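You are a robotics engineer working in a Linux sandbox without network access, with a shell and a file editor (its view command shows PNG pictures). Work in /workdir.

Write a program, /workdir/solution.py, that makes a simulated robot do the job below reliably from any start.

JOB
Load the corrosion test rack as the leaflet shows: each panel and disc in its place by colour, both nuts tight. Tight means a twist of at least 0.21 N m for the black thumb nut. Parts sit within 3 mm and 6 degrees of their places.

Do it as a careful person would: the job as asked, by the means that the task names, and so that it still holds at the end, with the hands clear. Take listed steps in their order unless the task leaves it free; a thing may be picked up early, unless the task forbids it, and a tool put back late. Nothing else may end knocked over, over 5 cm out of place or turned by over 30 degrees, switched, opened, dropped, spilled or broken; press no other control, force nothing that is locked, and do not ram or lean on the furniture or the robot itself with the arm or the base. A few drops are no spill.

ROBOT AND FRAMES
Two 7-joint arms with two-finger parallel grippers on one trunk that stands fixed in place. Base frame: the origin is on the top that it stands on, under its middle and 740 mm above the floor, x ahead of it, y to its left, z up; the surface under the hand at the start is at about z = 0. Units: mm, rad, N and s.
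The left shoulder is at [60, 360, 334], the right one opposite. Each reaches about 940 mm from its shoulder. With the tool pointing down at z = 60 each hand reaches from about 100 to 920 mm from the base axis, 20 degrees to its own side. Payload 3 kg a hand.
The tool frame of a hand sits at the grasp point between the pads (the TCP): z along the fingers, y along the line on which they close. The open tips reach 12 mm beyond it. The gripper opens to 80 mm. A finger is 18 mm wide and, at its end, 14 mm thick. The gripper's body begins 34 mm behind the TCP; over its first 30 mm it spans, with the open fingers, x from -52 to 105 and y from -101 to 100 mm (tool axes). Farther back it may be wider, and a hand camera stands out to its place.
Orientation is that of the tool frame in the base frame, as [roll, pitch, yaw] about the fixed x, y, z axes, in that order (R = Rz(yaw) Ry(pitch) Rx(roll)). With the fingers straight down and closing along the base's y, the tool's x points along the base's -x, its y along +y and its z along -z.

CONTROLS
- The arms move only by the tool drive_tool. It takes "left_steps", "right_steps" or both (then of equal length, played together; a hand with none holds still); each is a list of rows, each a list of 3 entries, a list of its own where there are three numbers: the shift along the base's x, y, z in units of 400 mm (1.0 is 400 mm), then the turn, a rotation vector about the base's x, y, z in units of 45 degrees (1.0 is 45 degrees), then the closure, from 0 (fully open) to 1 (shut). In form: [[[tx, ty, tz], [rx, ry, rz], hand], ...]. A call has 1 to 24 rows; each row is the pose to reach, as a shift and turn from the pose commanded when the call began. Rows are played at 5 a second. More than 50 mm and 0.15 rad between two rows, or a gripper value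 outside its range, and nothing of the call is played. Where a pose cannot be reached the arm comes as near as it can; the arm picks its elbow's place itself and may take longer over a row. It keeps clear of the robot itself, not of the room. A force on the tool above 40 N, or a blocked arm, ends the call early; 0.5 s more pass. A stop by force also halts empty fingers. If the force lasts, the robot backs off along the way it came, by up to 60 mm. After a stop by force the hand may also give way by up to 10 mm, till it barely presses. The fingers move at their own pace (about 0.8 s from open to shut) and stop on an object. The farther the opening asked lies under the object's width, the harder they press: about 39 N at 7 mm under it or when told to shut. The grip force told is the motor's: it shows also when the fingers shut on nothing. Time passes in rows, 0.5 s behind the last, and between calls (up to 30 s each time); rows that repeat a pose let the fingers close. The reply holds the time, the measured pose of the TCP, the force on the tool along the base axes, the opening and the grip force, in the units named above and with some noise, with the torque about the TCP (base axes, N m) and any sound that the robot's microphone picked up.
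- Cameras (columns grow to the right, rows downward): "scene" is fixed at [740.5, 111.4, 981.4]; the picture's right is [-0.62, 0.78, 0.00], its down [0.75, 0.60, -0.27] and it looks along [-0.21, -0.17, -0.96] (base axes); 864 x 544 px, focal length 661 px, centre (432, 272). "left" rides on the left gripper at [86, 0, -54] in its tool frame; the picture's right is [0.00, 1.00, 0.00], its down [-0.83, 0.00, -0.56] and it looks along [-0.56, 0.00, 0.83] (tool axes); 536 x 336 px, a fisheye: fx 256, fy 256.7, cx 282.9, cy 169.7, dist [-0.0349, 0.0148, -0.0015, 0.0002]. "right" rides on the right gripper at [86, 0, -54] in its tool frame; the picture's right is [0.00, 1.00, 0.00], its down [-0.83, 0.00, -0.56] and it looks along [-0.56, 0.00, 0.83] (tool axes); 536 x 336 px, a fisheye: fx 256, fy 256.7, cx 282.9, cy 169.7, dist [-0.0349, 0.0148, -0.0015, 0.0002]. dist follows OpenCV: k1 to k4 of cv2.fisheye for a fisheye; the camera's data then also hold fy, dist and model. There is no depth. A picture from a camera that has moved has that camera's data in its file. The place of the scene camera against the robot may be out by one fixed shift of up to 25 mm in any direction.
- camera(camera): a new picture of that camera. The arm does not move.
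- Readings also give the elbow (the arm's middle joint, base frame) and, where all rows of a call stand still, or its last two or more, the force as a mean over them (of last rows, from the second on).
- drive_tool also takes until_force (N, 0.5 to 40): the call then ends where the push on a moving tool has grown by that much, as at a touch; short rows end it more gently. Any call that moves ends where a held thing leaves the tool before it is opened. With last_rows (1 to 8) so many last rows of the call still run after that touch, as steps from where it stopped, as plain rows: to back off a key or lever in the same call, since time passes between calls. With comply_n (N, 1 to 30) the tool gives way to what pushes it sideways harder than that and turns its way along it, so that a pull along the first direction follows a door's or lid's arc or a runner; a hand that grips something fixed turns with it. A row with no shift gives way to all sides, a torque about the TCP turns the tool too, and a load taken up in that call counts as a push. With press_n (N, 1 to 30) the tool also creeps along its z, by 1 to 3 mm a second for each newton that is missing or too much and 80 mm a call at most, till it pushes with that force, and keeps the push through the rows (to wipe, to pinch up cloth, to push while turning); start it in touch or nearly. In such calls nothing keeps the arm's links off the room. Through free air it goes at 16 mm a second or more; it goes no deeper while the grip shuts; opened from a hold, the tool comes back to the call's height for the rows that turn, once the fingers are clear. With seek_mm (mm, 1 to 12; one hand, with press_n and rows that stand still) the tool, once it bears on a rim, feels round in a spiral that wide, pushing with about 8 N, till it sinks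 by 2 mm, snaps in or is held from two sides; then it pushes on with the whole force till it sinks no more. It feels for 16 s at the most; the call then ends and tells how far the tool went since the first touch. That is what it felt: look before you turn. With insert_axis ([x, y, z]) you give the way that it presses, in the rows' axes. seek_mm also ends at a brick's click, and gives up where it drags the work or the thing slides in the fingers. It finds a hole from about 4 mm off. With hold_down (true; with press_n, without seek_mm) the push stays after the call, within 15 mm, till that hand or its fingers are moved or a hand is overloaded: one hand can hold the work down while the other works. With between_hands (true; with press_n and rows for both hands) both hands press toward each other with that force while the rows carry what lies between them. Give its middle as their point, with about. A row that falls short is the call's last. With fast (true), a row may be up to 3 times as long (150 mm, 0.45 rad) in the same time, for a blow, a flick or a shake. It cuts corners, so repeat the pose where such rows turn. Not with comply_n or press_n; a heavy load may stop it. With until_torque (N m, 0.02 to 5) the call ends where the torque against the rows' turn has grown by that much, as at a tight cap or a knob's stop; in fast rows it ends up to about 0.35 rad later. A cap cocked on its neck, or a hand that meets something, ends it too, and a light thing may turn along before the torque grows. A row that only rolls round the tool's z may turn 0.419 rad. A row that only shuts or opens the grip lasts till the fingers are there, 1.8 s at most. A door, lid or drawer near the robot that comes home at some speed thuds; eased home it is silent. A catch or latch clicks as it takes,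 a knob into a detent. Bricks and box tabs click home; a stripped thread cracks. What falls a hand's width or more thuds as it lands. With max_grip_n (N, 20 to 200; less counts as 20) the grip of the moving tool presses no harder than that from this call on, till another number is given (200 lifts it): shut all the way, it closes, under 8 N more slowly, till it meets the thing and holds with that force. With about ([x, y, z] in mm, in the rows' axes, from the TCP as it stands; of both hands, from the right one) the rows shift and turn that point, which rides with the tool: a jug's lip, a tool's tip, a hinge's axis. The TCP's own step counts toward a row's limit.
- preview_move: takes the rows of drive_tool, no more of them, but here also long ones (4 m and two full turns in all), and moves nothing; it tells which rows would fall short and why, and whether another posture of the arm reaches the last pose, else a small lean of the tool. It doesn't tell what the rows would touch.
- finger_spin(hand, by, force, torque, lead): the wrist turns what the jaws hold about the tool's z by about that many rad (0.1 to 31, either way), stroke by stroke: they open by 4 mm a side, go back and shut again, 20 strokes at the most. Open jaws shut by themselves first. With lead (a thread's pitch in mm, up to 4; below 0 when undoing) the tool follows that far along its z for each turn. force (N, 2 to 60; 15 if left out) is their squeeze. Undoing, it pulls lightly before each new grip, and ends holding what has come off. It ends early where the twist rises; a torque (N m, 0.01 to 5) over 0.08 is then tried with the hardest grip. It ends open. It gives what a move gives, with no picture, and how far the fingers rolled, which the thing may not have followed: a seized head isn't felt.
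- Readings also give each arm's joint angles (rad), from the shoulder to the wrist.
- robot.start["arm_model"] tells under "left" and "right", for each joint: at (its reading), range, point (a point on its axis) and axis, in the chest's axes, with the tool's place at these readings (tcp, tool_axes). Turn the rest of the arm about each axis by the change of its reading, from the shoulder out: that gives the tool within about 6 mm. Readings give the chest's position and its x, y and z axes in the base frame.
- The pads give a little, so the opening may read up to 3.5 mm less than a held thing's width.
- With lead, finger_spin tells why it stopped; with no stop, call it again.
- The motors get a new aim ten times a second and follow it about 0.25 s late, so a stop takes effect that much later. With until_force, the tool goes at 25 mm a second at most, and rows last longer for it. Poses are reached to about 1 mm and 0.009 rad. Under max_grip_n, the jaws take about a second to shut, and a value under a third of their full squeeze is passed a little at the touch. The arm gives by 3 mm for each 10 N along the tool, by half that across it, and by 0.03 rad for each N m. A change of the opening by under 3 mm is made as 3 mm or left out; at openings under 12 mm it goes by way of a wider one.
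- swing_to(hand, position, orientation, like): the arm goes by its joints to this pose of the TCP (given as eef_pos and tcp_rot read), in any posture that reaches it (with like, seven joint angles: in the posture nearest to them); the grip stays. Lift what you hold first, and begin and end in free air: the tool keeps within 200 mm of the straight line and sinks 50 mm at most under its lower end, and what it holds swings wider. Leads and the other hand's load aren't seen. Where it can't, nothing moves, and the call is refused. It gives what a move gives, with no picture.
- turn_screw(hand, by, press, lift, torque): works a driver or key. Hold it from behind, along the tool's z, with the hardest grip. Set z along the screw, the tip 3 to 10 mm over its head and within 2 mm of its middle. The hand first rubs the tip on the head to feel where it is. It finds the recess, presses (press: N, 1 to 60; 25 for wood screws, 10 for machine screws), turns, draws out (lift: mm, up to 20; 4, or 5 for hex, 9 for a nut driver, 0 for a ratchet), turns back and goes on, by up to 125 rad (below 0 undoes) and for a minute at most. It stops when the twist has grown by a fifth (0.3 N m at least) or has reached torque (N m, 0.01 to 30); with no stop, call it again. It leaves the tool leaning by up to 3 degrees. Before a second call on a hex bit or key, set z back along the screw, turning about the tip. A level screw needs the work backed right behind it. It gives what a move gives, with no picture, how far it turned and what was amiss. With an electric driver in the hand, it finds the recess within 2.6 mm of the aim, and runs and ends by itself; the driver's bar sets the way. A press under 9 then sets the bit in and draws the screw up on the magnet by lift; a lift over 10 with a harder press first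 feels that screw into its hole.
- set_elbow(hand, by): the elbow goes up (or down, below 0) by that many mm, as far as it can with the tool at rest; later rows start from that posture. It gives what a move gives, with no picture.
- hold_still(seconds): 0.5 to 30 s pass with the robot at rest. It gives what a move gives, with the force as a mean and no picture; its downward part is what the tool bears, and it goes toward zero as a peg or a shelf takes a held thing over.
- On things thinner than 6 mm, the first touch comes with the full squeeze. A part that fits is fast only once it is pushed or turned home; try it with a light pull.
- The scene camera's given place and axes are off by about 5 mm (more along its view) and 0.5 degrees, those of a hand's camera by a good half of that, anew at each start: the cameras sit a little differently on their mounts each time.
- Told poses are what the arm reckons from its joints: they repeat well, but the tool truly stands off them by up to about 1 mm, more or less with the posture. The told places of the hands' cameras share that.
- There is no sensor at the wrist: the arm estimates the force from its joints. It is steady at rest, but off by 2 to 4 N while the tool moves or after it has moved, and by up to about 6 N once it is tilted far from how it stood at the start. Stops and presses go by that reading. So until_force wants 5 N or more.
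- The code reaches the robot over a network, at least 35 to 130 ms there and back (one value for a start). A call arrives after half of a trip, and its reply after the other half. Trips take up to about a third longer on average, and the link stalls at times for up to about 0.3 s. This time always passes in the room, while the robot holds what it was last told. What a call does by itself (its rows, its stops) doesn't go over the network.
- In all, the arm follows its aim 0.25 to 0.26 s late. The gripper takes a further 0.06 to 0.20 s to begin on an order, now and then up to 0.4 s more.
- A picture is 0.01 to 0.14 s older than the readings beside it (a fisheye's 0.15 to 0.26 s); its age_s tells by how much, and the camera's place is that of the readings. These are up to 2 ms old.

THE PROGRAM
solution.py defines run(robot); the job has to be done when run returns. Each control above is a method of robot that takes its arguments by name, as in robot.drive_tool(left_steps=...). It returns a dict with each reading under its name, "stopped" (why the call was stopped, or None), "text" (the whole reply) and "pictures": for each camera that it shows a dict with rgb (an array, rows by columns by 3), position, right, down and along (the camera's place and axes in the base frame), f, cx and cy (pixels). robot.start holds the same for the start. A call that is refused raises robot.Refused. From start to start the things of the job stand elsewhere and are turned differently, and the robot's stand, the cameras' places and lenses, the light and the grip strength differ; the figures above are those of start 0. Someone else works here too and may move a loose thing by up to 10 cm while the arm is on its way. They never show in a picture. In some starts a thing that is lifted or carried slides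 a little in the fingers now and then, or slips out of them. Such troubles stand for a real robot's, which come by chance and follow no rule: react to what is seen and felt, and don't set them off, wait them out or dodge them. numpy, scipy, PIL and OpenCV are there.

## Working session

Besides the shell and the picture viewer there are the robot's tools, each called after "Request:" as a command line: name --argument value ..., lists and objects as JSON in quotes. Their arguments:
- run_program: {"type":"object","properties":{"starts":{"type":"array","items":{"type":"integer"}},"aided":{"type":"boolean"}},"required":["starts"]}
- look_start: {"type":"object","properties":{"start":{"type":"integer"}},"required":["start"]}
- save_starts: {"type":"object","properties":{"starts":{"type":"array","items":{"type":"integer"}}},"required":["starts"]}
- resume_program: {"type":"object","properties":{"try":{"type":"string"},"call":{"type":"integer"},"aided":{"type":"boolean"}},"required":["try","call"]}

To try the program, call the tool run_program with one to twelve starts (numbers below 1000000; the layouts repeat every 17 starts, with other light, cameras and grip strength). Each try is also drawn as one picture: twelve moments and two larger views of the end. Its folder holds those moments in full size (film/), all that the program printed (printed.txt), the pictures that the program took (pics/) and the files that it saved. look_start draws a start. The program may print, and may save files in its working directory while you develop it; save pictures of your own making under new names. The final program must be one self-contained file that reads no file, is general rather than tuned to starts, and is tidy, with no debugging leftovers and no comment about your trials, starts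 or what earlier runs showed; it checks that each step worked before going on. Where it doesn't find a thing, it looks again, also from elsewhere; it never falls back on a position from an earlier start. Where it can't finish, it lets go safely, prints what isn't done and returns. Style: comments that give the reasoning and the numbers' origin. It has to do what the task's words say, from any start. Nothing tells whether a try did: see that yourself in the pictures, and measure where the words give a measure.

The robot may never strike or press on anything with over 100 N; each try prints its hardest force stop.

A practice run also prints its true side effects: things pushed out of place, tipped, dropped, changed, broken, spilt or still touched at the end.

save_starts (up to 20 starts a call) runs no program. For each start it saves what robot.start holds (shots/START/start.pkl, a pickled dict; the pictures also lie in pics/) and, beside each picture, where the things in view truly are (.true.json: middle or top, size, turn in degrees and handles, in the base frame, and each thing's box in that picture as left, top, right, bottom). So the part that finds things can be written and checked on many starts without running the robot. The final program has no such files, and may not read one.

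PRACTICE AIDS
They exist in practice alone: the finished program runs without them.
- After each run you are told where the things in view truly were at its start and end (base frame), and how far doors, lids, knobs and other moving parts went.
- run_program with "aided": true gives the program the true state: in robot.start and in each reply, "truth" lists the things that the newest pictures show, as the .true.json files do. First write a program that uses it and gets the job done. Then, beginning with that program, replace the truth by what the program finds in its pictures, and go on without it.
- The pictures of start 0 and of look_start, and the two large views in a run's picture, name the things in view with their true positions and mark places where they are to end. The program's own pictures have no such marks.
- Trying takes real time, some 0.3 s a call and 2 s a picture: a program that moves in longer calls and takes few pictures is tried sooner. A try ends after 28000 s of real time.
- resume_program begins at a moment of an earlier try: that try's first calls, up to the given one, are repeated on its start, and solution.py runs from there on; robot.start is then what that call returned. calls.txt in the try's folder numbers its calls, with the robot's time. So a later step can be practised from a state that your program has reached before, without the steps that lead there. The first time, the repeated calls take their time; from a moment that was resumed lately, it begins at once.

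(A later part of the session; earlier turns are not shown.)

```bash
        others = [held, *bench.parts()]
        rack = slide(bench.rack, [view], grid(4, 1), others)[0]
        rack = fit(rack, [view], prior(np.eye(4), (5, 5, 0.7), (0.15, 0.15, 2)), others)
        if agreement(rack, [view], others) < RACK_SEEN:
            return False
        bench.rack = rack.at(levelled(rack.pose))
        return True

    def insert(self, arm, seat):
        """Bring the held part over its seat, lower it in, and leave the hand there."""
        for attempt in range(4):
            for pose, over in self.seatings(arm, arm.held, arm.width, seat, Space(self.bench)):
                near = np.linalg.norm(twist_to(arm.aim, over) * [1, 1, 1, 60, 60, 60]) < 40
                path = [over] if near else self.route(arm, over)
                if path:
                    break
            else:
                raise Mishap(f"the hand can't bring the {seat.name}")
            self.travel(arm, path)
            if not self.sight(arm):
                self.locate_rack()
            elif self.lower(arm, seat, pose, attempt):
                return
        raise Mishap(f"the {seat.name} won't go in")

    def lower(self, arm, seat, planned, attempt):
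        """Feel the held part into its seat, and tell whether it went in; if not, the hand backs out."""
        goal = self.bench.rack.pose @ seat.part.pose
        axis, is_panel = goal[:3, 2], seat.part.kind is PANEL
        home = min((goal @ turn(Z, degrees) @ inv(arm.held.pose) for degrees in range(0, 360, 180 if is_panel else 1)),
                   key=lambda pose: np.linalg.norm(twist_to(planned, pose)[3:]))
        height = Space(self.bench).lowest(home, axis, seat, arm.width + RELEASE)
        if height is None:
            return False

        def at(entry):
            return goal @ entry @ inv(goal) @ home

        def sunk():
            return seat.way - (arm.pose[:3, 3] - home[:3, 3]) @ axis

        def feel(entry, pace, force=TOUCH):
            stopped = arm.move(at(entry), pace=pace, until_force=force)
            self.check_grip(arm)
            return stopped

        end = shift(z=height or -1.5)
        if is_panel:
            # The slot is 1.1 mm wider than the panel is thick. Rubbing round for it would turn the
            # panel between the pads, so the corner hops across till it goes down unhindered.
            for aside in map(shift, (0, 0.8, -0.8, 1.6, -1.6, 2.4, -2.4)):
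                self.follow(arm, at(aside @ seat.entry(-5)), pace=10)
                if not feel(aside @ seat.entry(7), 2.5) or (at(seat.entry(4)) - arm.pose)[:3, 3] @ axis > 0:
                    # Along to the slot's end and a little beyond, upright against it, and back to the middle.
                    for inset, degrees in ((-2 - attempt, 14), (-2 - attempt, 0), (0, 0)):
                        feel(aside @ seat.entry(7, inset, degrees), 3, 2 * TOUCH)
                    feel(aside @ end, 4)
                    break
        else:
            self.follow(arm, at(seat.entry(-3)), pace=10)
            feel(end, 5)
            if sunk() < seat.least:
                arm.drive([arm.aim] * 3, press_n=PUSH, seek_mm=4 + attempt, insert_axis=(-axis).tolist())
                self.check_grip(arm)
        if sunk() < seat.least:
            self.follow(arm, shift(*((max(sunk(), 0) + 10) * axis)) @ arm.aim, pace=10)
            return False
        return True

    def tighten(self, arm):
        """Run the nut down its stud, and go on until it is measured to be tight."""
        arm.held = None
        arm.jaws(arm.width + RELEASE)
        arm.move(tool(arm.aim[:3, 3], heading(-arm.aim[:3, 0])))
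        for _ in range(10):
            # It goes down by about 1.5 mm a turn, and a call lasts for some three turns.
            arm.note(self.robot.finger_spin(hand=arm.side, by=31, lead=1.5, force=15, torque=NUT_TWIST))
            arm.aim = arm.pose
            twists = []
            while arm.reply["stopped"] or 0 < len(twists) < 3 or len(twists) < 9 and max(twists, default=0) > 0.15:
                twists.append(self.wrench(arm))
                if sum(twist > NUT_TWIST for twist in twists) > 1:
                    return
        raise Hopeless("a nut doesn't get tight")

    def wrench(self, arm):
        """Twist the nut on by 10 degrees with the hardest grip; returns the torque that it withstood.

        The reading is off by up to 0.1 N m after each move, but stays so while only the jaws open.
        The pads slip on the ribs at about 0.5 N m, so this can't overdo it.
        """
        start = arm.aim
        arm.jaws(0)
        arm.drive([nudge(start, np.r_[0, 0, 0, 0, 0, -np.radians(degrees)]) for degrees in (2, 4, 6, 8, 10, 10)])
        loaded = arm.torque
        arm.jaws(arm.width + RELEASE + 4)
        arm.drive([arm.aim] * 2)
        twist = loaded - arm.torque
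        arm.move(start)
        return twist

    def standing(self, seat, views):
        """The seat's part as the views show it, there or stuck higher up; its likeness, and whether it is home."""
        part = seat.part.at(self.bench.rack.pose @ seat.part.pose)
        others = [thing for thing in self.bench.things() if not np.allclose(thing.pose, part.pose)]
        tries = [slide(part, views, shifts, others)[0]
                 for shifts in (grid(1, 1), np.arange(0, seat.way + 5)[:, None] * part.axis)]
        tries = [fit(start, views, prior(np.eye(4), (1, 1, 1.5), (2, 2, 2)), others) for start in tries]
        low, high = (likeness(seen, views, others) for seen in tries)
        seen, like = (tries[1], high) if high > low + 0.1 else (tries[0], low)
        # The task allows 3 mm and 6 degrees.
        return seen, like, (seen.place - part.place) @ part.axis < 2.8 and angle(seen.axis, part.axis) < 6

    def check_seat(self, arm, seat):
        """See that the part has stayed where it was let go, and has sunk all the way."""
        place = apply(self.bench.rack.pose, seat.part.place)
        views = [] if seat.part.kind is PANEL else [self.look(arm)]
        seen, like, home = self.standing(seat, views)
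        if like < SEEN or not home:
            seen, like, home = self.standing(seat, views + self.views_round(place, 170))
        # It was felt to go in, so a poor likeness alone doesn't prove it gone.
        if like > LIKELY and home:
            return
        if seat.part.kind is NUT and like > LIKELY:
            raise Hopeless(f"the {seat.name} is tight before it is down")
        if like > SEEN:
            self.bench.add(seen)
        raise Mishap(f"the {seat.name} isn't home", place)

    # ---- the steps

    def recover(self, mishap, seat):
        """Empty the hands and find what went astray; tells whether it has fallen home by itself."""
        for arm in self.arms:
            if arm.held is not None:
                self.set_down(arm)
        if mishap.place is not None and self.missing():
            place = apply(self.bench.rack.pose, seat.part.place)
            if seat is self.todo[0] and np.linalg.norm((place - mishap.place)[:2]) < 40:
                seen, like, home = self.standing(seat, self.views_round(place, 170))
                if like > SURE:
                    if home and seat.part.kind is not NUT:
                        return True
                    self.bench.add(seen)
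            if self.missing():
                self.search(mishap.place)
        return False

    def persist(self, step, seat):
        """Try a step again and again until it tells that it is done."""
        mishap = None
        for _ in range(12):
            try:
                if mishap and self.recover(mishap, seat):
                    return
                mishap = None
                if step(seat):
                    return
            except Mishap as new:
                print(f"Trying again: {new}.")
                mishap = new if new.place is not None or not mishap else mishap
        raise Hopeless(f"the {seat.name} failed time and again")

    def make_room(self, seat):
        """Move one part out of the way that the panels would shut in; tells whether none is left."""
        bench = self.bench
        panels = [later.part for later in self.todo if later.part.kind is PANEL]
        for part in bench.loose:
            if not part.held_up and bench.rack.distance(part.place, 130) < 130:
                own = next(later for later in self.todo if later.part.kind is part.kind)
                bench.fitted = panels
                shut_in = next(self.plans(part, own), None) is None
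                bench.fitted = []
                if shut_in and next(self.plans(part, own), None):
                    self.set_down(self.pick(part, own)[0])
                    return False
        return True

    def fill(self, seat):
        """Fit a part in the seat, or only stand it up first; tells whether it is fitted."""
        arm, steepest = self.pick(self.choose(seat), seat)
        if steepest is not None:
            if seat.part.kind is not PANEL:
                self.set_down(arm, steepest)
                return False
            arm = self.hand_over(arm)
        self.insert(arm, seat)
        if seat.part.kind is NUT:
            self.tighten(arm)
        self.let_go(arm, (self.bench.rack.pose @ seat.part.pose)[:3, 2])
        self.check_seat(arm, seat)
        return True

    def review(self):
        """Put back on the list what later work has unseated; the nuts hold all that is on the studs."""
        views = self.views_round(self.bench.rack.place + 70 * Z, 250)
        for seat in list(self.done):
            if seat.part.kind in (PANEL, TUBE, FUNNEL):
                _, like, home = self.standing(seat, views)
                if like < LIKELY or like > SEEN and not home:
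                    self.bench.fitted.remove(seat.part)
                    self.done.remove(seat)
                    self.todo.append(seat)

    def work_off(self):
        while self.todo:
            self.persist(self.fill, self.todo[0])
            self.done.append(self.todo.pop(0))
            self.bench.fitted.append(self.done[-1].part)

    def run(self):
        self.survey()
        self.persist(self.make_room, self.todo[0])
        self.work_off()
        self.review()
        self.work_off()

    def leave(self):
        """Let go of what is still held, on the mat or else just over the nearest top, and take the hands away."""
        for arm in self.arms:
            if arm.held is not None:
                with suppress(Mishap, Hopeless):
                    self.set_down(arm)
            if arm.held is not None:
                arm.move(raised(arm.aim, -arm.aim[2, 3]), pace=5, until_force=TOUCH)
                self.let_go(arm, Z)
        for arm in self.arms:
            self.park(arm)


def run(robot):
    job = Job(robot)
    try:
        job.run()
    except (Hopeless, Mishap, robot.Refused) as trouble:
        print(f"Stopped: {trouble}. Not done: {', '.join(seat.name for seat in job.todo) or 'the last look'}.")
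    job.leave()
E
sed -i 's/from contextlib import contextmanager/from contextlib import suppress/' src/a_geometry.py
python3 - <<'E'
s=open('/workdir/dev/hooks.py').read()
a=s.index("_wrap(Job, 'standing'"); b=s.index("_wrap(Job, 'wrench'")
s=s[:a]+'''_wrap(Job, 'standing', lambda r, t, job, seat, views: views and log('>> SEATED', seat.name, len(views), ftw(twist_to(job.bench.rack.pose @ seat.part.pose, r[0].pose)), _L('like', 2), r[2]))
_wrap(Job, 'recognise', lambda r, t, job, part, views, listed: log('>> recognise', _p(part), '->', fmt(r.pose), _L('like', 1)))
_wrap(Job, 'lower', lambda r, t, job, arm, seat, *a: log('>> LOWER', seat.name, r))
_wrap(Job, 'hand_over', lambda r, t, job, arm: log('>> HANDED', r.side, fmt(r.held.pose)))
'''+s[b:]
s=s.replace("lambda r, t, job, arm: log('>> sight', fmt(arm.held.pose), 'agree', _L('agree', 3), _p(r))","lambda r, t, job, arm: log('>> sight', fmt(arm.held.pose), 'agree', _L('agree', 3), r, _p(job.bench.rack), _th(job, arm))")
s=s.replace("lambda r, t, job, arm, s: log('>> SET DOWN'","lambda r, t, job, arm, *s: log('>> SET DOWN'")
s=s.replace("'like', _L('like', 1), 'held'","'held'")
s=s.replace("-> ', _p(r), _L('like', 2))","-> ', _p(r))").replace("'->', _p(r), _L('like', 2))","'->', _p(r))")
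s=s.replace("dict(mount=arm.mount,","dict(mount=arm.mount, cast=arm.cast, holders=[(h.name, h.pose) for h in b.holders],")
s=s.replace("_G = globals()","""def _th(job, arm):
    T = [t for t in (job.robot.truth or []) if arm.held.kind.name in t['name']]
    c = apply(arm.pose, arm.held.place)
    if not T: return ''
    t = min(T, key=lambda t: np.linalg.norm(np.array(t['centre']) - c))
    return f"TRUE held {apply(inv(arm.pose), t['centre']).round(1)} tilt {t.get('tilt')}" if np.linalg.norm(np.array(t['centre']) - c) < 20 else ''
_G = globals()""")
s=s.replace("for p, l in r)))","for p, l in r if l > 0.3 or p is r[0][0])))")
open('/workdir/dev/hooks.py','w').write(s)
s=open('/workdir/dev/log.py').read()
s=s.replace("gap{r[h + \"_finger_gap\"]}","e{[round(x) for x in r[h + \"_elbow\"]]} gap{r[h + \"_finger_gap\"]}")
s=s.replace("extra = {k: v for k, v in r.items() if (not k.startswith(('left', 'right', 'chest'))","extra = {k: v for k, v in r.items() if (not k.startswith(('left', 'right', 'chest', 'stop'))")
open('/workdir/dev/log.py','w').write(s)
E
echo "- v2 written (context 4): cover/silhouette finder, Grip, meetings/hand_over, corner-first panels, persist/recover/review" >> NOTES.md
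./build.sh dev/log.py dev/hooks.py; cat tp.py | head -50
```

```text
# offline planner test on the true layouts
from tools import *
import sys,time,glob,types
g=src(); globals().update(g)
def world(s):
    st=load(s); rb=types.SimpleNamespace(start=st); job=Job.__new__(Job); job.robot=rb; job.arms=[Arm(rb,k) for k in PARKS]
    M=matpose(g,s); b=job.bench=Bench(make_mat().at(M),[a.shoulder for a in job.arms]); b.rack=b.rack.at(M@shift(-39.7,1)); job.todo=list(leaflet_steps()); d={}
    for f in glob.glob(f'shots/{s}/pics/*.true.json'):
        for t in json.load(open(f))['things']: d[(t['name'],tuple(np.round(t['centre'])))]=t
    yaw=MATS[s][2]
    for t in d.values():
        w=t['name'].split(); kind={'disc':DISC,'spacer':SPACER,'panel':PANEL}[w[-1]]; col='white' if kind is SPACER else w[0]
        p=Part(kind,col,shift(*t['centre'])@turn(Z,yaw)@turn(Y,90 if t['tilt']>45 and kind is SPACER else 0),kind is not SPACER); b.loose.append(p)
        if p.held_up: b.holders.append(p.holder())
    return job
if __name__=='__main__':
  for s in map(int,sys.argv[1:]):
    job=world(s); b=job.bench; out=[]
    M=b.mat.pose
    b.loose+=[Part(NUT,'black',M@shift(140,0,16)),Part(NUT,'black',M@shift(140,60,16)),Part(TUBE,'collector',M@shift(120,430,15)@turn(Z,s*67)@turn(Y,90)),Part(FUNNEL,'orange',M@shift(70,201,47))]
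    for seat in job.todo:
        c=[p for p in b.loose if (p.kind,p.colour)==(seat.part.kind,seat.part.colour)]
        if c:
            p=min(c,key=lambda p:p.tilt>20); t=time.time(); r=next(job.plans(p,seat),None); t=time.time()-t
            out.append(f'{p.kind.name[:2]}:'+('NONE' if r is None else f'{r[0].side[0]}{lean_of(r[1].pose):.0f}'+('' if r[2] is None else f'S{r[2]:.0f}'))+(f'({t:.0f}s)' if t>2 else ''))
            b.loose.remove(p)
        b.fitted.append(seat.part)
    print(s,' '.join(out),flush=True)
```

```bash
cd /workdir; ls; wc -l src/*.py
```

```text
__pycache__
b1.py
b2.py
b3.py
b4.py
bm.py
build.sh
c1.py
c2.py
c3.py
c4.py
cal1.py
calL0.npy
calR0.npy
calR0b.npy
dev
exp
fit_rack.py
m2.py
mix.py
mounts9.pkl
o1.txt
o2.txt
pics
runs
shots
show.py
solution.py
src
src_v1
start0
t1.py
t2.py
t3.py
t4.py
t5.py
t6.py
t7.py
t8.py
t9.py
tools.py
tp.py
v
  220 src/a_geometry.py
  206 src/b_kit.py
  206 src/c_view.py
  103 src/d_fit.py
  254 src/e_find.py
  171 src/f_arm.py
  148 src/g_plan.py
  631 src/h_job.py
 1939 total
```

```bash
cd /workdir; cat src/a_geometry.py src/b_kit.py src/c_view.py
```

```text
import copy
import itertools
from collections import Counter
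from contextlib import suppress
from dataclasses import dataclass
from functools import cached_property
from operator import itemgetter

import cv2
import numpy as np
from scipy.spatial.transform import Rotation

X, Y, Z = np.eye(3)


# ---------------------------------------------------------------- frames

def shift(x=0.0, y=0.0, z=0.0):
    T = np.eye(4)
    T[:3, 3] = x, y, z
    return T


def turn(axis, degrees):
    T = np.eye(4)
    T[:3, :3] = Rotation.from_rotvec(unit(axis) * np.radians(degrees)).as_matrix()
    return T


def raised(T, height):
    return shift(z=height) @ T


def unit(v):
    v = np.asarray(v, float)
    return v / np.maximum(np.linalg.norm(v, axis=-1, keepdims=True), 1e-12)


def inv(T):
    return np.linalg.inv(T)


def apply(T, points):
    return np.asarray(points, float) @ T[:3, :3].T + T[:3, 3]


def nudge(T, twist):
    """T shifted by twist[:3] and turned about its own origin by twist[3:] (base axes)."""
    moved = T.copy()
    moved[:3, :3] = Rotation.from_rotvec(twist[3:]).as_matrix() @ T[:3, :3]
    moved[:3, 3] += twist[:3]
    return moved


def twist_to(A, B):
    """The twist that nudges A onto B."""
    return np.r_[B[:3, 3] - A[:3, 3], Rotation.from_matrix(B[:3, :3] @ A[:3, :3].T).as_rotvec()]


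def angle(a, b):
    return np.degrees(np.arccos(np.clip(unit(a) @ unit(b), -1, 1)))


def heading(v):
    return np.degrees(np.arctan2(v[1], v[0]))


def levelled(T):
    """The pose flat on the table that comes nearest to T."""
    return shift(*T[:2, 3]) @ turn(Z, heading(T[:3, 0]))


def spaced(a, b, step):
    """Points between a and b, about step apart, the ends left out."""
    a, b = np.asarray(a, float), np.asarray(b, float)
    n = max(1, int(round(np.linalg.norm(b - a) / step)))
    return a + (b - a) * ((np.arange(n) + 0.5) / n)[:, None]


# ---------------------------------------------------------------- solids

class Block:
    """A box about its middle; with only_top, just the rim of its top face shows."""

    def __init__(self, size, at=None, only_top=False):
        self.half = np.array(size, float) / 2
        self.at = np.eye(4) if at is None else at
        self.low, self.high = -self.half, self.half
        self.only_top = only_top

    def distance(self, columns):
        q = np.abs(columns) - self.half[:, None]
        return np.linalg.norm(np.maximum(q, 0), axis=0) + np.minimum(q.max(axis=0), 0)

    def edges(self, eye, step):
        points, tangents = [], []
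        for k, sa, sb in itertools.product(range(3), (-1, 1), (-1, 1)):
            start = np.roll([-1, sa, sb], k) * self.half
            end = np.roll([1, sa, sb], k) * self.half
            if self.only_top and min(start[2], end[2]) < 0:
                continue
            line = spaced(start, end, step)
            points.append(line)
            tangents.append(np.tile(np.eye(3)[k], (len(line), 1)))
        return np.vstack(points), np.vstack(tangents)

    def skin(self, step):
        axes = [np.linspace(-h, h, int(np.ceil(2 * h / step)) + 1) for h in self.half]
        grid = np.stack(np.meshgrid(*axes), -1).reshape(-1, 3)
        return grid[self.distance(grid.T) > -1e-6]


class Turned:
    """A solid of revolution about z; outline lists the (radius, z) corners of its section."""

    def __init__(self, outline, at=None):
        self.a = np.array(outline, float)
        self.b = np.roll(self.a, -1, axis=0)
        self.at = np.eye(4) if at is None else at
        r = self.a[:, 0].max()
        self.low = np.array([-r, -r, self.a[:, 1].min()])
        self.high = np.array([r, r, self.a[:, 1].max()])
        self.faces = [(a, b) for a, b in zip(self.a, self.b) if a[0] > 0 or b[0] > 0]

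    def distance(self, columns):
        r, z = np.hypot(*columns[:2]), columns[2]
        nearest, inside = np.full(r.shape, np.inf), np.zeros(r.shape, bool)
        for (r0, z0), (r1, z1) in self.faces:
            dr, dz = r1 - r0, z1 - z0
            t = np.clip(((r - r0) * dr + (z - z0) * dz) / (dr * dr + dz * dz), 0, 1)
            nearest = np.minimum(nearest, np.hypot(r - r0 - t * dr, z - z0 - t * dz))
            if dz:
                inside ^= ((z0 > z) != (z1 > z)) & (r < r0 + (z - z0) * dr / dz)
        return np.where(inside, -nearest, nearest)

    @staticmethod
    def ring(r, z, step):
        n = max(12, int(2 * np.pi * r / step))
        a = np.arange(n) * 2 * np.pi / n
        return (np.c_[r * np.cos(a), r * np.sin(a), np.full(n, z)],
                np.c_[-np.sin(a), np.cos(a), np.zeros(n)])

    def edges(self, eye, step):
        """The rims, and the lines along which the eye's rays graze a face."""
        found = [self.ring(r, z, step) for r, z in self.a if r > 0]
        for (r0, z0), (r1, z1) in self.faces:
            if z0 == z1:
                continue
            cosine = (r0 + (eye[2] - z0) * (r1 - r0) / (z1 - z0)) / max(np.hypot(*eye[:2]), 1e-6)
            if abs(cosine) >= 1:
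                continue
            for side in (-1, 1):
                a = np.arctan2(eye[1], eye[0]) + side * np.arccos(cosine)
                out = np.array([np.cos(a), np.sin(a), 0])
                start, end = r0 * out + z0 * Z, r1 * out + z1 * Z
                line = spaced(start, end, step)
                found.append((line, np.tile(unit(end - start), (len(line), 1))))
        return np.vstack([f[0] for f in found]), np.vstack([f[1] for f in found])

    def skin(self, step):
        return np.vstack([self.ring(r, z, step)[0] for a, b in self.faces for r, z in spaced(a, b, step)])


def pipe(outer, inner, low, high, at=None):
    """A straight pipe by its diameters; a rod where inner is 0."""
    return Turned([(inner / 2, low), (outer / 2, low), (outer / 2, high), (inner / 2, high)], at)


class Thing:
    """Solids that move together. Fits use the edges of those in shown."""

    def __init__(self, name, solids, pose=None, shown=None):
        self.name, self.solids = name, solids
        self.pose = np.eye(4) if pose is None else pose
        self.shown = solids if shown is None else shown

    @property
    def place(self):
        return self.pose[:3, 3]

    @property
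    def axis(self):
        return self.pose[:3, 2]

    def at(self, pose):
        moved = copy.copy(self)
        moved.pose = pose
        return moved

    def distance(self, P, within=30.0):
        return distance([self], P, within)

    def edges(self, eye, step):
        points, tangents = [], []
        for solid in self.shown:
            T = self.pose @ solid.at
            P, D = solid.edges(apply(inv(T), eye), step)
            points.append(apply(T, P))
            tangents.append(D @ T[:3, :3].T)
        return np.vstack(points), np.vstack(tangents)

    def skin(self, step):
        return np.vstack([apply(self.pose @ s.at, s.skin(step)) for s in self.solids])


def distance(things, P, within=30.0):
    """Signed distance of the points from the nearest of the things, capped at within."""
    columns = np.asarray(P, float).reshape(-1, 3).T.copy()
    nearest = np.full(columns.shape[1], float(within))
    low, high = columns.min(1, initial=np.inf) - within, columns.max(1, initial=-np.inf) + within
    for thing in things:
        for solid in thing.solids:
            T = thing.pose @ solid.at
            R, origin = T[:3, :3], T[:3, 3:]
            middle, span = R @ (solid.low + solid.high) / 2 + T[:3, 3], np.abs(R) @ (solid.high - solid.low) / 2
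            if (middle + span > low).all() and (middle - span < high).all():
                near = np.flatnonzero((np.abs(columns - middle[:, None]) < (span + within)[:, None]).all(0))
                if len(near):
                    nearest[near] = np.minimum(nearest[near], solid.distance(R.T @ (columns[:, near] - origin)))
    return nearest.reshape(np.shape(P)[:-1])


# ---------------------------------------------------------------- the kit
# Sizes in mm, measured in the hand cameras' pictures and by the jaws' opening. A thing's frame
# has z up as it stands; parts have their origin in the middle of their length.

MAT_TOP, PLATE_TOP, BOSS_TOP, SOCKET_TOP, STUD_TOP = 8.0, 26.0, 38.0, 41.0, 122.0
MAT_SIZE, PLATE_SIZE = np.array([320.0, 718.0]), np.array([149.0, 269.0])
# The table's corners in the mat's frame: it ends 43 mm before the mat and 240 mm beside it.
TABLE_LOW, TABLE_HIGH = np.array([-340.0, -599.0]), np.array([203.0, 599.0])

# The rack's frame lies on the table under the middle of the plate, x from slots to studs.
STUDS = [shift(34.6, -95.0), shift(34.6, -12.0)]
SOCKET = shift(34.6, 85.2)
SLOTS = [shift(-45.4, y, 49.0) @ turn(Y, -20) for y in (-96, -32, 32, 96)]
SLOT_DEPTH = 18.0


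def make_mat():
    """Its frame lies on the table, x away from the leaflet, which stands along a long side."""
    return Thing("mat", [Block((*MAT_SIZE, MAT_TOP), shift(z=MAT_TOP / 2), only_top=True)])


def make_table():
    return Thing("table", [Block((4000, 4000, 100), shift(z=-50))])


def make_fences():
    """Other furniture stands close to the table's ends, so the hands stay within 40 mm of them."""
    return Thing("fences", [Block((4000, 200, 2000), shift(y=v)) for v in (-740, 740)])


def make_leaflet():
    """The room that the leaflet may take, in the mat's frame: a propped card that leans back by 30 degrees."""
    return Thing("leaflet", [Block((20, 650, 320), shift(-210, 25) @ turn(Y, -30) @ shift(-10, 0, 150)),
                             Block((160, 650, 20), shift(-310, 25, 10))])


def make_robot(shoulders):
    """The trunk's post and the parts of the arms that stand on the table."""
    return Thing("robot", [pipe(130, 0, 0, 110), pipe(50, 0, 110, 600)]
                 + [pipe(width, 0, low, high, shift(*shoulder[:2])) for shoulder in shoulders
                    for width, low, high in ((220, 0, 140), (160, 140, 400))])


def make_rack():
    shown = [Block((*PLATE_SIZE, 18), shift(z=PLATE_TOP - 9), only_top=True),
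             pipe(41, 31.5, PLATE_TOP, SOCKET_TOP, SOCKET)]
    for stud in STUDS:
        shown += [Turned([(0, BOSS_TOP), (3.9, BOSS_TOP), (3.9, STUD_TOP - 1), (3, STUD_TOP), (0, STUD_TOP)], stud),
                  pipe(19.5, 0, PLATE_TOP, BOSS_TOP, stud)]
    shown += [Block((4.1, 49.5, 1), slot @ shift(z=-0.5), only_top=True) for slot in SLOTS]
    blocks = [Block((16, 62, 24), slot @ shift(z=-12)) for slot in SLOTS]
    return Thing("rack", shown + blocks, shown=shown)


def make_fingers(gap):
    """The fingers in the tool frame: the task's figures, the rest as the other camera shows it."""
    solids = []
    for side in (-1, 1):
        solids += [Block((18, 14, 18), shift(0, side * (gap / 2 + 7), 3)),
                   Block((20, 14, 14), shift(0, side * (gap / 2 + 14), -13)),
                   Block((22, 27, 16), shift(0, side * (gap / 2 + 13.5), -28))]
    return Thing("fingers", solids)


# The gripper's body in two tiers, its clamp, the camera, the camera's stalk, the wrist's knob and the wrist.
HAND = Thing("hand", [Block((44, 202, 28), shift(z=-51)), Block((62, 202, 55), shift(z=-90)),
                      Block((24, 40, 40), shift(-41, 0, -64)),
                      Block((30, 30, 24), shift(92, 0, -64) @ turn(Y, -34)),
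                      Block((66, 10, 10), shift(55, 0, -79) @ turn(Y, -22)),
                      Block((80, 190, 40), shift(-38, 0, -140)), pipe(110, 0, -300, -117)])
PALM = Thing("palm", HAND.solids[:1])
BULK = np.vstack([HAND.skin(40), make_fingers(80).skin(40)])


@dataclass(eq=False)
class Grip:
    """A place where a part can be pinched. The jaws close along the frame's y and come down its z."""
    frame: np.ndarray
    width: float
    deepest: float      # how far beyond the TCP that place is held; the fingertips lie at 12
    shallowest: float   # and how far out it may lie where the fingertips need room


@dataclass(eq=False)
class Kind:
    name: str
    solid: object
    tilts: tuple             # the angles from upright at which it lies still on a top
    reversible: bool         # whether it fits either way up
    grips: tuple = ()        # the first is the one in which it is fitted
    askew: float = 16.0      # how far the tool may be off its axis as it is fitted, in degrees
    righting: float = 0.0    # from which lean it settles safely into a rest: half of that which topples it
    holder: object = None    # what it may stand in on the mat, in its own frame
    squeeze: float = 200.0   # the grip's limit in N; 20 is the least, for thin plastic

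    @property
    def half(self):
        return self.solid.high[2]

    @property
    def reach(self):
        """How far its middle may lie from that of a patch of its colour."""
        return max(10.0, 0.5 * np.linalg.norm(self.solid.high[1:]))

    @cached_property
    def rim(self):
        """Points on the edges, which hold the part's extremes in every direction."""
        return self.solid.edges(1e6 * Z, 2.0)[0]


BY_ENDS = Grip(turn(X, 90), 16, 5, 10)
PANEL = Kind("panel", Block((3, 48, 80)), (90,), True,
             (Grip(shift(z=27) @ turn(Z, 90), 3, 0, 6), Grip(shift(z=14) @ turn(Y, 90), 48, 9, 12)),
             askew=31, righting=50, holder=Block((16, 62, 16), shift(z=-32)))
DISC = Kind("disc", Turned([(4.75, -2.5), (22.6, -2.5), (22.8, 2.3), (4.75, 2.5)]), (0,), True,
            (Grip(shift(), 46, 4.5, 11.3),), righting=40,
            holder=Turned([(0, -11.5), (15, -11.5), (15, -2.5), (4, -2.5), (4, 8), (0, 8)]))
SPACER = Kind("spacer", pipe(19.8, 9.6, -8, 8), (0, 90), True, (Grip(shift(), 20, 6.5, 10.3), BY_ENDS), righting=26)
NUT = Kind("nut", Turned([(4.2, -8), (8, -8), (8, -4), (13.4, -4), (13.4, 8), (4.2, 8)]), (0, 90, 180), False,
           (Grip(shift(z=2), 27.5, 5, 9.5), BY_ENDS), righting=20)
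TUBE = Kind("tube", Turned([(0, -45), (15, -45), (15, 45), (12, 45), (12, -42), (0, -42)]), (0, 90), False,
            (Grip(shift(z=33), 30, 3, 7.5),), righting=9, squeeze=20)
FUNNEL = Kind("funnel", Turned([(1.5, -38), (3.2, -38), (3.2, -22), (7, -22), (11, -15), (11, -9), (16, -9), (16, -5),
                                (11, -5), (28.5, 26), (28.5, 38), (26.5, 38), (26.5, 26), (1.5, -20)]),
              (0, 70, 180), False, (Grip(shift(z=32), 57, 2, 8),), askew=50, squeeze=20)
# The cup that the funnel comes in. It stays where it is, and from above it looks like the tube.
CUP = Kind("cup", pipe(34, 24, -15, 15), (0,), True)


class Part(Thing):
    """A part of the kit; held_up tells that it stands in its kind's holder."""

    def __init__(self, kind, colour, pose=None, held_up=False):
        super().__init__(f"{colour} {kind.name}", [kind.solid], pose)
        self.kind, self.colour, self.held_up = kind, colour, held_up

    @property
    def tilt(self):
        tilt = angle(self.axis, Z)
        return min(tilt, 180 - tilt) if self.kind.reversible else tilt

    def rim(self):
        return apply(self.pose, self.kind.rim)

    def headings(self):
        """The turns about the vertical that make it look different, some 6 mm apart at its ends."""
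        if self.kind is not PANEL and not 1 < self.tilt < 179:
            return [0]
        step = min(22.5, np.degrees(6 / np.linalg.norm(self.rim()[:, :2] - self.place[:2], axis=1).max()))
        return np.arange(0, 180 if self.kind.reversible else 360, step)

    def spins(self):
        """The turns about its own axis that leave it as it is."""
        return [turn(Z, degrees) for degrees in range(0, 360, 180 if self.kind is PANEL else 15)]

    def turns(self):
        """The part in all poses that can't be told from this one."""
        flips = [np.eye(4), turn(X, 180)] if self.kind.reversible else [np.eye(4)]
        return [self.at(self.pose @ flip @ spin) for flip in flips for spin in self.spins()]

    def holders(self):
        return [Thing("holder", [self.kind.holder], self.pose)] if self.held_up else []


# ---------------------------------------------------------------- the leaflet

@dataclass(eq=False)
class Seat:
    name: str
    part: Part      # as it is to end, in the rack's frame
    way: float      # how far it travels along its axis from the first touch to there
    least: float    # and how much of that has to be done before it may be let go

    def entry(self, depth, inset=7.0, degrees=14.0):
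        """How the part stands against its seat once it has gone in by depth.

        A slot is only 1.5 mm longer than a panel is wide, so that goes in by a corner, inset from
        the slot's end. The tilt puts the corner nearly under the grip and lets it sink by 10 mm.
        It is the corner on the side of the slots that are still empty.
        """
        if self.part.kind is not PANEL:
            return shift(z=self.way - depth)
        corner = shift(0, *PANEL.solid.half[1:] * [1, -1])
        return corner @ shift(0, -inset, self.way - depth) @ turn(X, -degrees) @ inv(corner)


def leaflet_steps():
    """The leaflet's steps 2 to 7 in their order. Slots and studs count from the end away from the socket."""
    for n, (slot, colour) in enumerate(zip(SLOTS, ("red", "white", "blue", "green")), 1):
        yield Seat(f"{colour} panel in slot {n}", Part(PANEL, colour, slot @ shift(z=PANEL.half - SLOT_DEPTH)),
                   SLOT_DEPTH, SLOT_DEPTH - 4)
    layers = [layer for metals in (("steel", "copper"), ("brass", "steel"), ("copper", "brass"))
              for layer in ((DISC, metals), (SPACER, ("white", "white")))] + [(NUT, ("black", "black"))]
    foot = BOSS_TOP
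    for kind, colours in layers:
        for n, (stud, colour) in enumerate(zip(STUDS, colours), 1):
            # 8 mm down a stud nothing comes off it again; the nut meets the thread after 12.
            yield Seat(f"{colour} {kind.name} on stud {n}", Part(kind, colour, stud @ shift(z=foot + kind.half)),
                       STUD_TOP - foot, 8)
        foot += 2 * kind.half
    tube = SOCKET @ shift(z=PLATE_TOP + TUBE.half)
    yield Seat("tube in the socket", Part(TUBE, "white", tube), SOCKET_TOP - PLATE_TOP, SOCKET_TOP - PLATE_TOP - 4)
    # The funnel rests on its flange, which lies 9 mm under its middle and 29 mm over its tip.
    yield Seat("funnel on the tube", Part(FUNNEL, "orange", tube @ shift(z=TUBE.half + 9)), 29, 26)


# ---------------------------------------------------------------- pictures

# The angle of each colour's chroma (see View.tint), how far that strays, and the least length that counts.
# The wood lies at 51 degrees and a length of 0.33, the metals and the funnel at 0.75 and more.
HUES = {"red": (2, 20, 0.2), "copper": (38, 16, 0.52), "orange": (52, 26, 0.55), "brass": (73, 14, 0.48),
        "green": (145, 35, 0.2), "blue": (-125, 35, 0.2)}


class View:
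    """One picture with its camera. The told camera place is corrected by mount, its colours by cast."""

    def __init__(self, picture, mount=None, cast=0.0):
        u, _, vt = np.linalg.svd(np.array([picture[k] for k in ("right", "down", "along")], float).T)
        self.told = shift(*picture["position"])
        self.told[:3, :3] = u @ vt
        self.pose = self.told if mount is None else self.told @ mount
        self.focal = np.array([picture["f"], picture.get("fy", picture["f"])], float)
        self.centre = np.array([picture["cx"], picture["cy"]], float)
        self.dist = picture["dist"] if picture.get("model") == "fisheye" else None
        self.cast = cast
        self.hand = []      # what shows of the hand that carries the camera
        self.bench = None
        self.rgb = np.asarray(picture["rgb"])
        self.smooth = cv2.GaussianBlur(self.rgb.astype(np.float32), (0, 0), 0.7)
        self.cache = {}

    @property
    def eye(self):
        return self.pose[:3, 3]

    def project(self, P):
        q = (np.asarray(P, float) - self.eye) @ self.pose[:3, :3]
        if self.dist is None:
            return q[..., :2] / np.maximum(q[..., 2:], 1.0) * self.focal + self.centre
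        r = np.hypot(q[..., 0], q[..., 1]) + 1e-9
        theta = np.minimum(np.arctan2(r, q[..., 2]), 1.5)
        bent = theta * np.polyval([*self.dist[::-1], 1], theta ** 2)
        return q[..., :2] * (bent / r)[..., None] * self.focal + self.centre

    def inside(self, uv, border=5):
        """Whether the pixels lie in the picture; a fisheye's goes black beyond about 1.05 rad."""
        size = np.array(self.rgb.shape[1::-1])
        ok = ((uv > border) & (uv < size - 1 - border)).all(-1)
        if self.dist is not None:
            ok &= np.linalg.norm((uv - self.centre) / self.focal, axis=-1) < 1.02
        return ok

    def pixel_size(self, point):
        return np.linalg.norm(point - self.eye) / self.focal[0]

    def sees(self, P, own=(), others=()):
        """Which points are in the picture, hidden neither by their own thing nor by others or the hand.

        These count as 1 mm larger: beside their outlines an edge can't be told from them.
        """
        ok = self.inside(self.project(P))
        Q = P[ok][:, None]
        length = np.linalg.norm(self.eye - Q, axis=2, keepdims=True)
        back = (self.eye - Q) / length
        # Things lie within 180 mm of the point, the fingers 50 to 140 mm from the camera.
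        near = np.minimum(np.r_[0.7, 1.5, np.arange(2.5, 180, 2.5)][:, None], length - 25)
        far = np.maximum(length - np.arange(50, 140, 2.5)[:, None], 0.7)
        free = (distance(own, Q + back * near, 0.5) > -0.15).all(1)
        for things, steps in ((others, near), (self.hand, far)):
            free &= (distance(things, Q + back * steps, 1.5) > np.where(steps[..., 0] < 6, -1, 1)).all(1)
        ok[ok] = free
        return ok

    def outline(self, thing, others=(), spacing=3.0):
        """Visible edge points of a thing, spacing pixels apart, and their normals in the picture."""
        P, D = thing.edges(self.eye, spacing * self.pixel_size(thing.place))
        along = self.project(P + 0.1 * D) - self.project(P)
        # An edge that points at the eye has no direction in the picture.
        ok = np.linalg.norm(along, axis=1) > 0.025 / self.pixel_size(thing.place)
        ok[ok] = self.sees(P[ok], [thing], others)
        return P[ok], unit(along[ok])[:, ::-1] * [1, -1]

    def silhouette(self, part, others=()):
        """Visible points that show within a part's outline, such that show just beyond it, and its size in pixels."""
        rim, ray = part.rim(), unit(part.place - self.eye)
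        uv = self.project(rim).astype(np.float32)
        hull = cv2.convexHull(uv, returnPoints=False)[:, 0]
        corners = rim[np.r_[hull, hull[0]]]
        way = np.r_[0, np.cumsum(np.linalg.norm(np.cross(np.diff(corners, axis=0), ray), axis=1))]
        P = np.array([np.interp(np.arange(32) * way[-1] / 32, way, c) for c in corners.T]).T
        middle = P.mean(0)
        out = unit(np.cross(np.roll(P, 1, 0) - np.roll(P, -1, 0), ray))
        out *= np.sign((out * (P - middle)).sum()) * 2.5 * max(1.0, self.pixel_size(middle))
        P = np.vstack([middle + 0.55 * (P - middle), middle + 0.85 * (P - middle), P + out])
        seen = self.sees(P, others=others) if others else np.ones(96, bool)
        return P[:64][seen[:64]], P[64:][seen[64:]], np.sqrt(cv2.contourArea(uv[hull]))

    def hull(self, P):
        """1 within the convex hull of the points, whose sides are curved in a fisheye's picture."""
        mask = np.zeros(self.rgb.shape[:2], np.uint8)
        rays = (unit(P - self.eye) @ self.pose[:3, :3]).astype(np.float32)
        P, rays = P[rays[:, 2] > 0.2], rays[rays[:, 2] > 0.2]
        if len(P) > 2:
            corners = P[cv2.convexHull(rays[:, :2] / rays[:, 2:], returnPoints=False)[:, 0]]
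            sides = np.linspace(corners, np.roll(corners, -1, 0), 30, axis=1).reshape(-1, 3)
            cv2.fillPoly(mask, [self.project(sides).astype(np.int32)], 1)
        return mask

    def masks(self):
        """1 where the picture shows the scene and not the hand; 1 where it shows the table and not the room."""
        if "masks" not in self.cache:
            def without(mask, things):
                for thing in things:
                    for solid in thing.solids:
                        mask = mask > self.hull(apply(thing.pose @ solid.at, solid.skin(12)))
                return cv2.erode(mask.astype(np.uint8), np.ones((5, 5)))

            scene = without(self.inside(np.dstack(np.meshgrid(*map(np.arange, self.rgb.shape[1::-1])))), self.hand)
            table = without(self.hull(self.bench.table_top(20).reshape(-1, 3)), self.bench.walls)
            self.cache["masks"] = scene, scene & table
        return self.cache["masks"]

    def chroma(self):
        """For each pixel the log ratios of red to green and of green to blue, which shade leaves as they are."""
        logs = np.log(self.smooth + 8)
        return logs[..., :2] - logs[..., 1:]

    def tint(self, colour):
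        """Two values of 0 to 1 for each pixel: how much it has that colour, and whether it can tell at all.

        Chroma counts from the mat's, which takes out the camera's cast. Its mean, the warmth, is
        0.22 for the wood, 0.1 for the spacers and 0.05 for what else is white, grey or black.
        """
        if colour not in self.cache:
            def above(value, limit, blur):
                return np.clip((value - limit) / blur + 0.5, 0, 1)

            rg, gb = np.moveaxis(self.chroma() - self.cast, -1, 0)
            scene, table = self.masks()
            if colour in HUES:
                hue, spread, least = HUES[colour]
                off = np.abs((np.degrees(np.arctan2(gb, rg)) - hue + 180) % 360 - 180)
                tint = above(spread, off, 8) * above(np.hypot(rg, gb), least, 0.1)
            else:
                green = np.ascontiguousarray(self.rgb[..., 1])
                light = np.log((self.smooth[..., 1] + 8) / (cv2.medianBlur(green, 121) + 8.0))
                warmth = cv2.GaussianBlur((rg + gb) / 2, (0, 0), 0.8)
                plain = above(0.16, np.abs(warmth), 0.04) * above(0.14, np.abs(rg - gb), 0.06)
                pale, dark = above(warmth, 0.028, 0.02) * above(light, -0.5, 0.2), above(-0.38, light, 0.15)
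                # Where the mat borders on something warm, blurred pixels pass through white.
                near = np.ones((7, 7))
                pale *= np.maximum(above(cv2.erode(warmth, near), 0.028, 0.02), above(0.17, cv2.dilate(warmth, near), 0.03))
                # Steel is dark, or pale where it mirrors a lamp.
                tint = plain * {"white": pale, "black": dark, "steel": np.maximum(pale * table, dark)}[colour]
            # The floor, the leaflet and the robot are white, too.
            telling = table if colour == "white" else scene
            self.cache[colour] = np.dstack([tint * telling, telling]).astype(np.float32)
        return self.cache[colour]

    def tensor(self, blur):
        """Colour gradients as a structure tensor (xx, xy, yy), relative to the local brightness."""
        if blur not in self.cache:
            image = cv2.GaussianBlur(np.sqrt(self.rgb.astype(np.float32) + 8) * 24, (0, 0), blur)
            gx, gy = (cv2.Sobel(image, -1, *d, ksize=3, scale=blur / 8) for d in ((1, 0), (0, 1)))
            self.cache[blur] = np.dstack([(gx * gx).sum(2), (gx * gy).sum(2), (gy * gy).sum(2)])
        return self.cache[blur]

    def support(self, P, normals, blur=1.0):
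        """0 to 1 for each point: how clearly the picture has an edge of that direction there."""
        xx, xy, yy = np.moveaxis(sample(self.tensor(blur), self.project(P)), -1, 0)
        nx, ny = normals[..., 0], normals[..., 1]
        across = np.maximum(xx * nx * nx + 2 * xy * nx * ny + yy * ny * ny, 0)
        clear = np.maximum(np.sqrt(across) - np.sqrt(np.maximum(xx + yy - across, 0)), 0)
        return clear / (clear + 5.0)

    def offsets(self, P, normals, reach):
        """How far along each normal the picture's edge lies, in pixels, and how strong it is."""
        s = np.arange(-reach - 1.0, reach + 1.01, 0.25)
        line = self.project(P)[:, None] + s[:, None] * normals[:, None]
        beside = (normals[:, ::-1] * [1, -1])[:, None]
        profile = sum(sample(self.smooth, line + k * beside, cv2.INTER_CUBIC) for k in (-1, 0, 1)) / 3
        slope, s = np.linalg.norm(profile[:, 4:] - profile[:, :-4], axis=2), s[2:-2]
        a, b, c = slope[:, :-2], slope[:, 1:-1], slope[:, 2:]
        # Of several peaks the strong and near one is meant.
        merit = np.where((b >= a) & (b > c), b, 0) * np.exp(-0.5 * (s[1:-1] / reach) ** 2)
        pick = np.arange(len(P)), merit.argmax(1)
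        a, b, c = a[pick], b[pick], c[pick]
        fine = np.clip(0.125 * (a - c) / np.minimum(a - 2 * b + c, -1e-6), -0.25, 0.25)
        return s[1:-1][pick[1]] + fine, np.where(merit[pick] > 0, b, 0)

    def evidence(self, P, normals, origin, reach):
        """Normal equations (H, g) for the twist about origin that puts the points on their edges."""
        if len(P) < 6:
            return np.zeros((6, 6)), np.zeros(6)
        miss, strength = self.offsets(P, normals, reach)
        uv = self.project(P)
        pull = np.stack([((self.project(P + 0.05 * e) - uv) * normals).sum(1) / 0.05 for e in (X, Y, Z)], 1)
        J = np.hstack([pull, np.cross(P - origin, pull)])
        # Camera grain makes slopes of about 4 grey levels. Neighbours share their errors,
        # so a point counts as good to 1 px only; those far off the rest count less (Cauchy).
        weight = strength ** 2 / (strength ** 2 + 12.0 ** 2) / (1 + (miss / (0.35 * reach)) ** 2)
        return (J.T * weight) @ J, J.T @ (weight * miss)


def sample(image, uv, how=cv2.INTER_LINEAR):
    flat = uv.reshape(-1, 2).astype(np.float32)
    rows = np.pad(flat, ((0, 512 - len(flat) % 512), (0, 0))).reshape(-1, 512, 2)
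    values = cv2.remap(image, rows, None, how)
    return values.reshape(-1, *image.shape[2:])[:len(flat)].reshape(uv.shape[:-1] + image.shape[2:])
```

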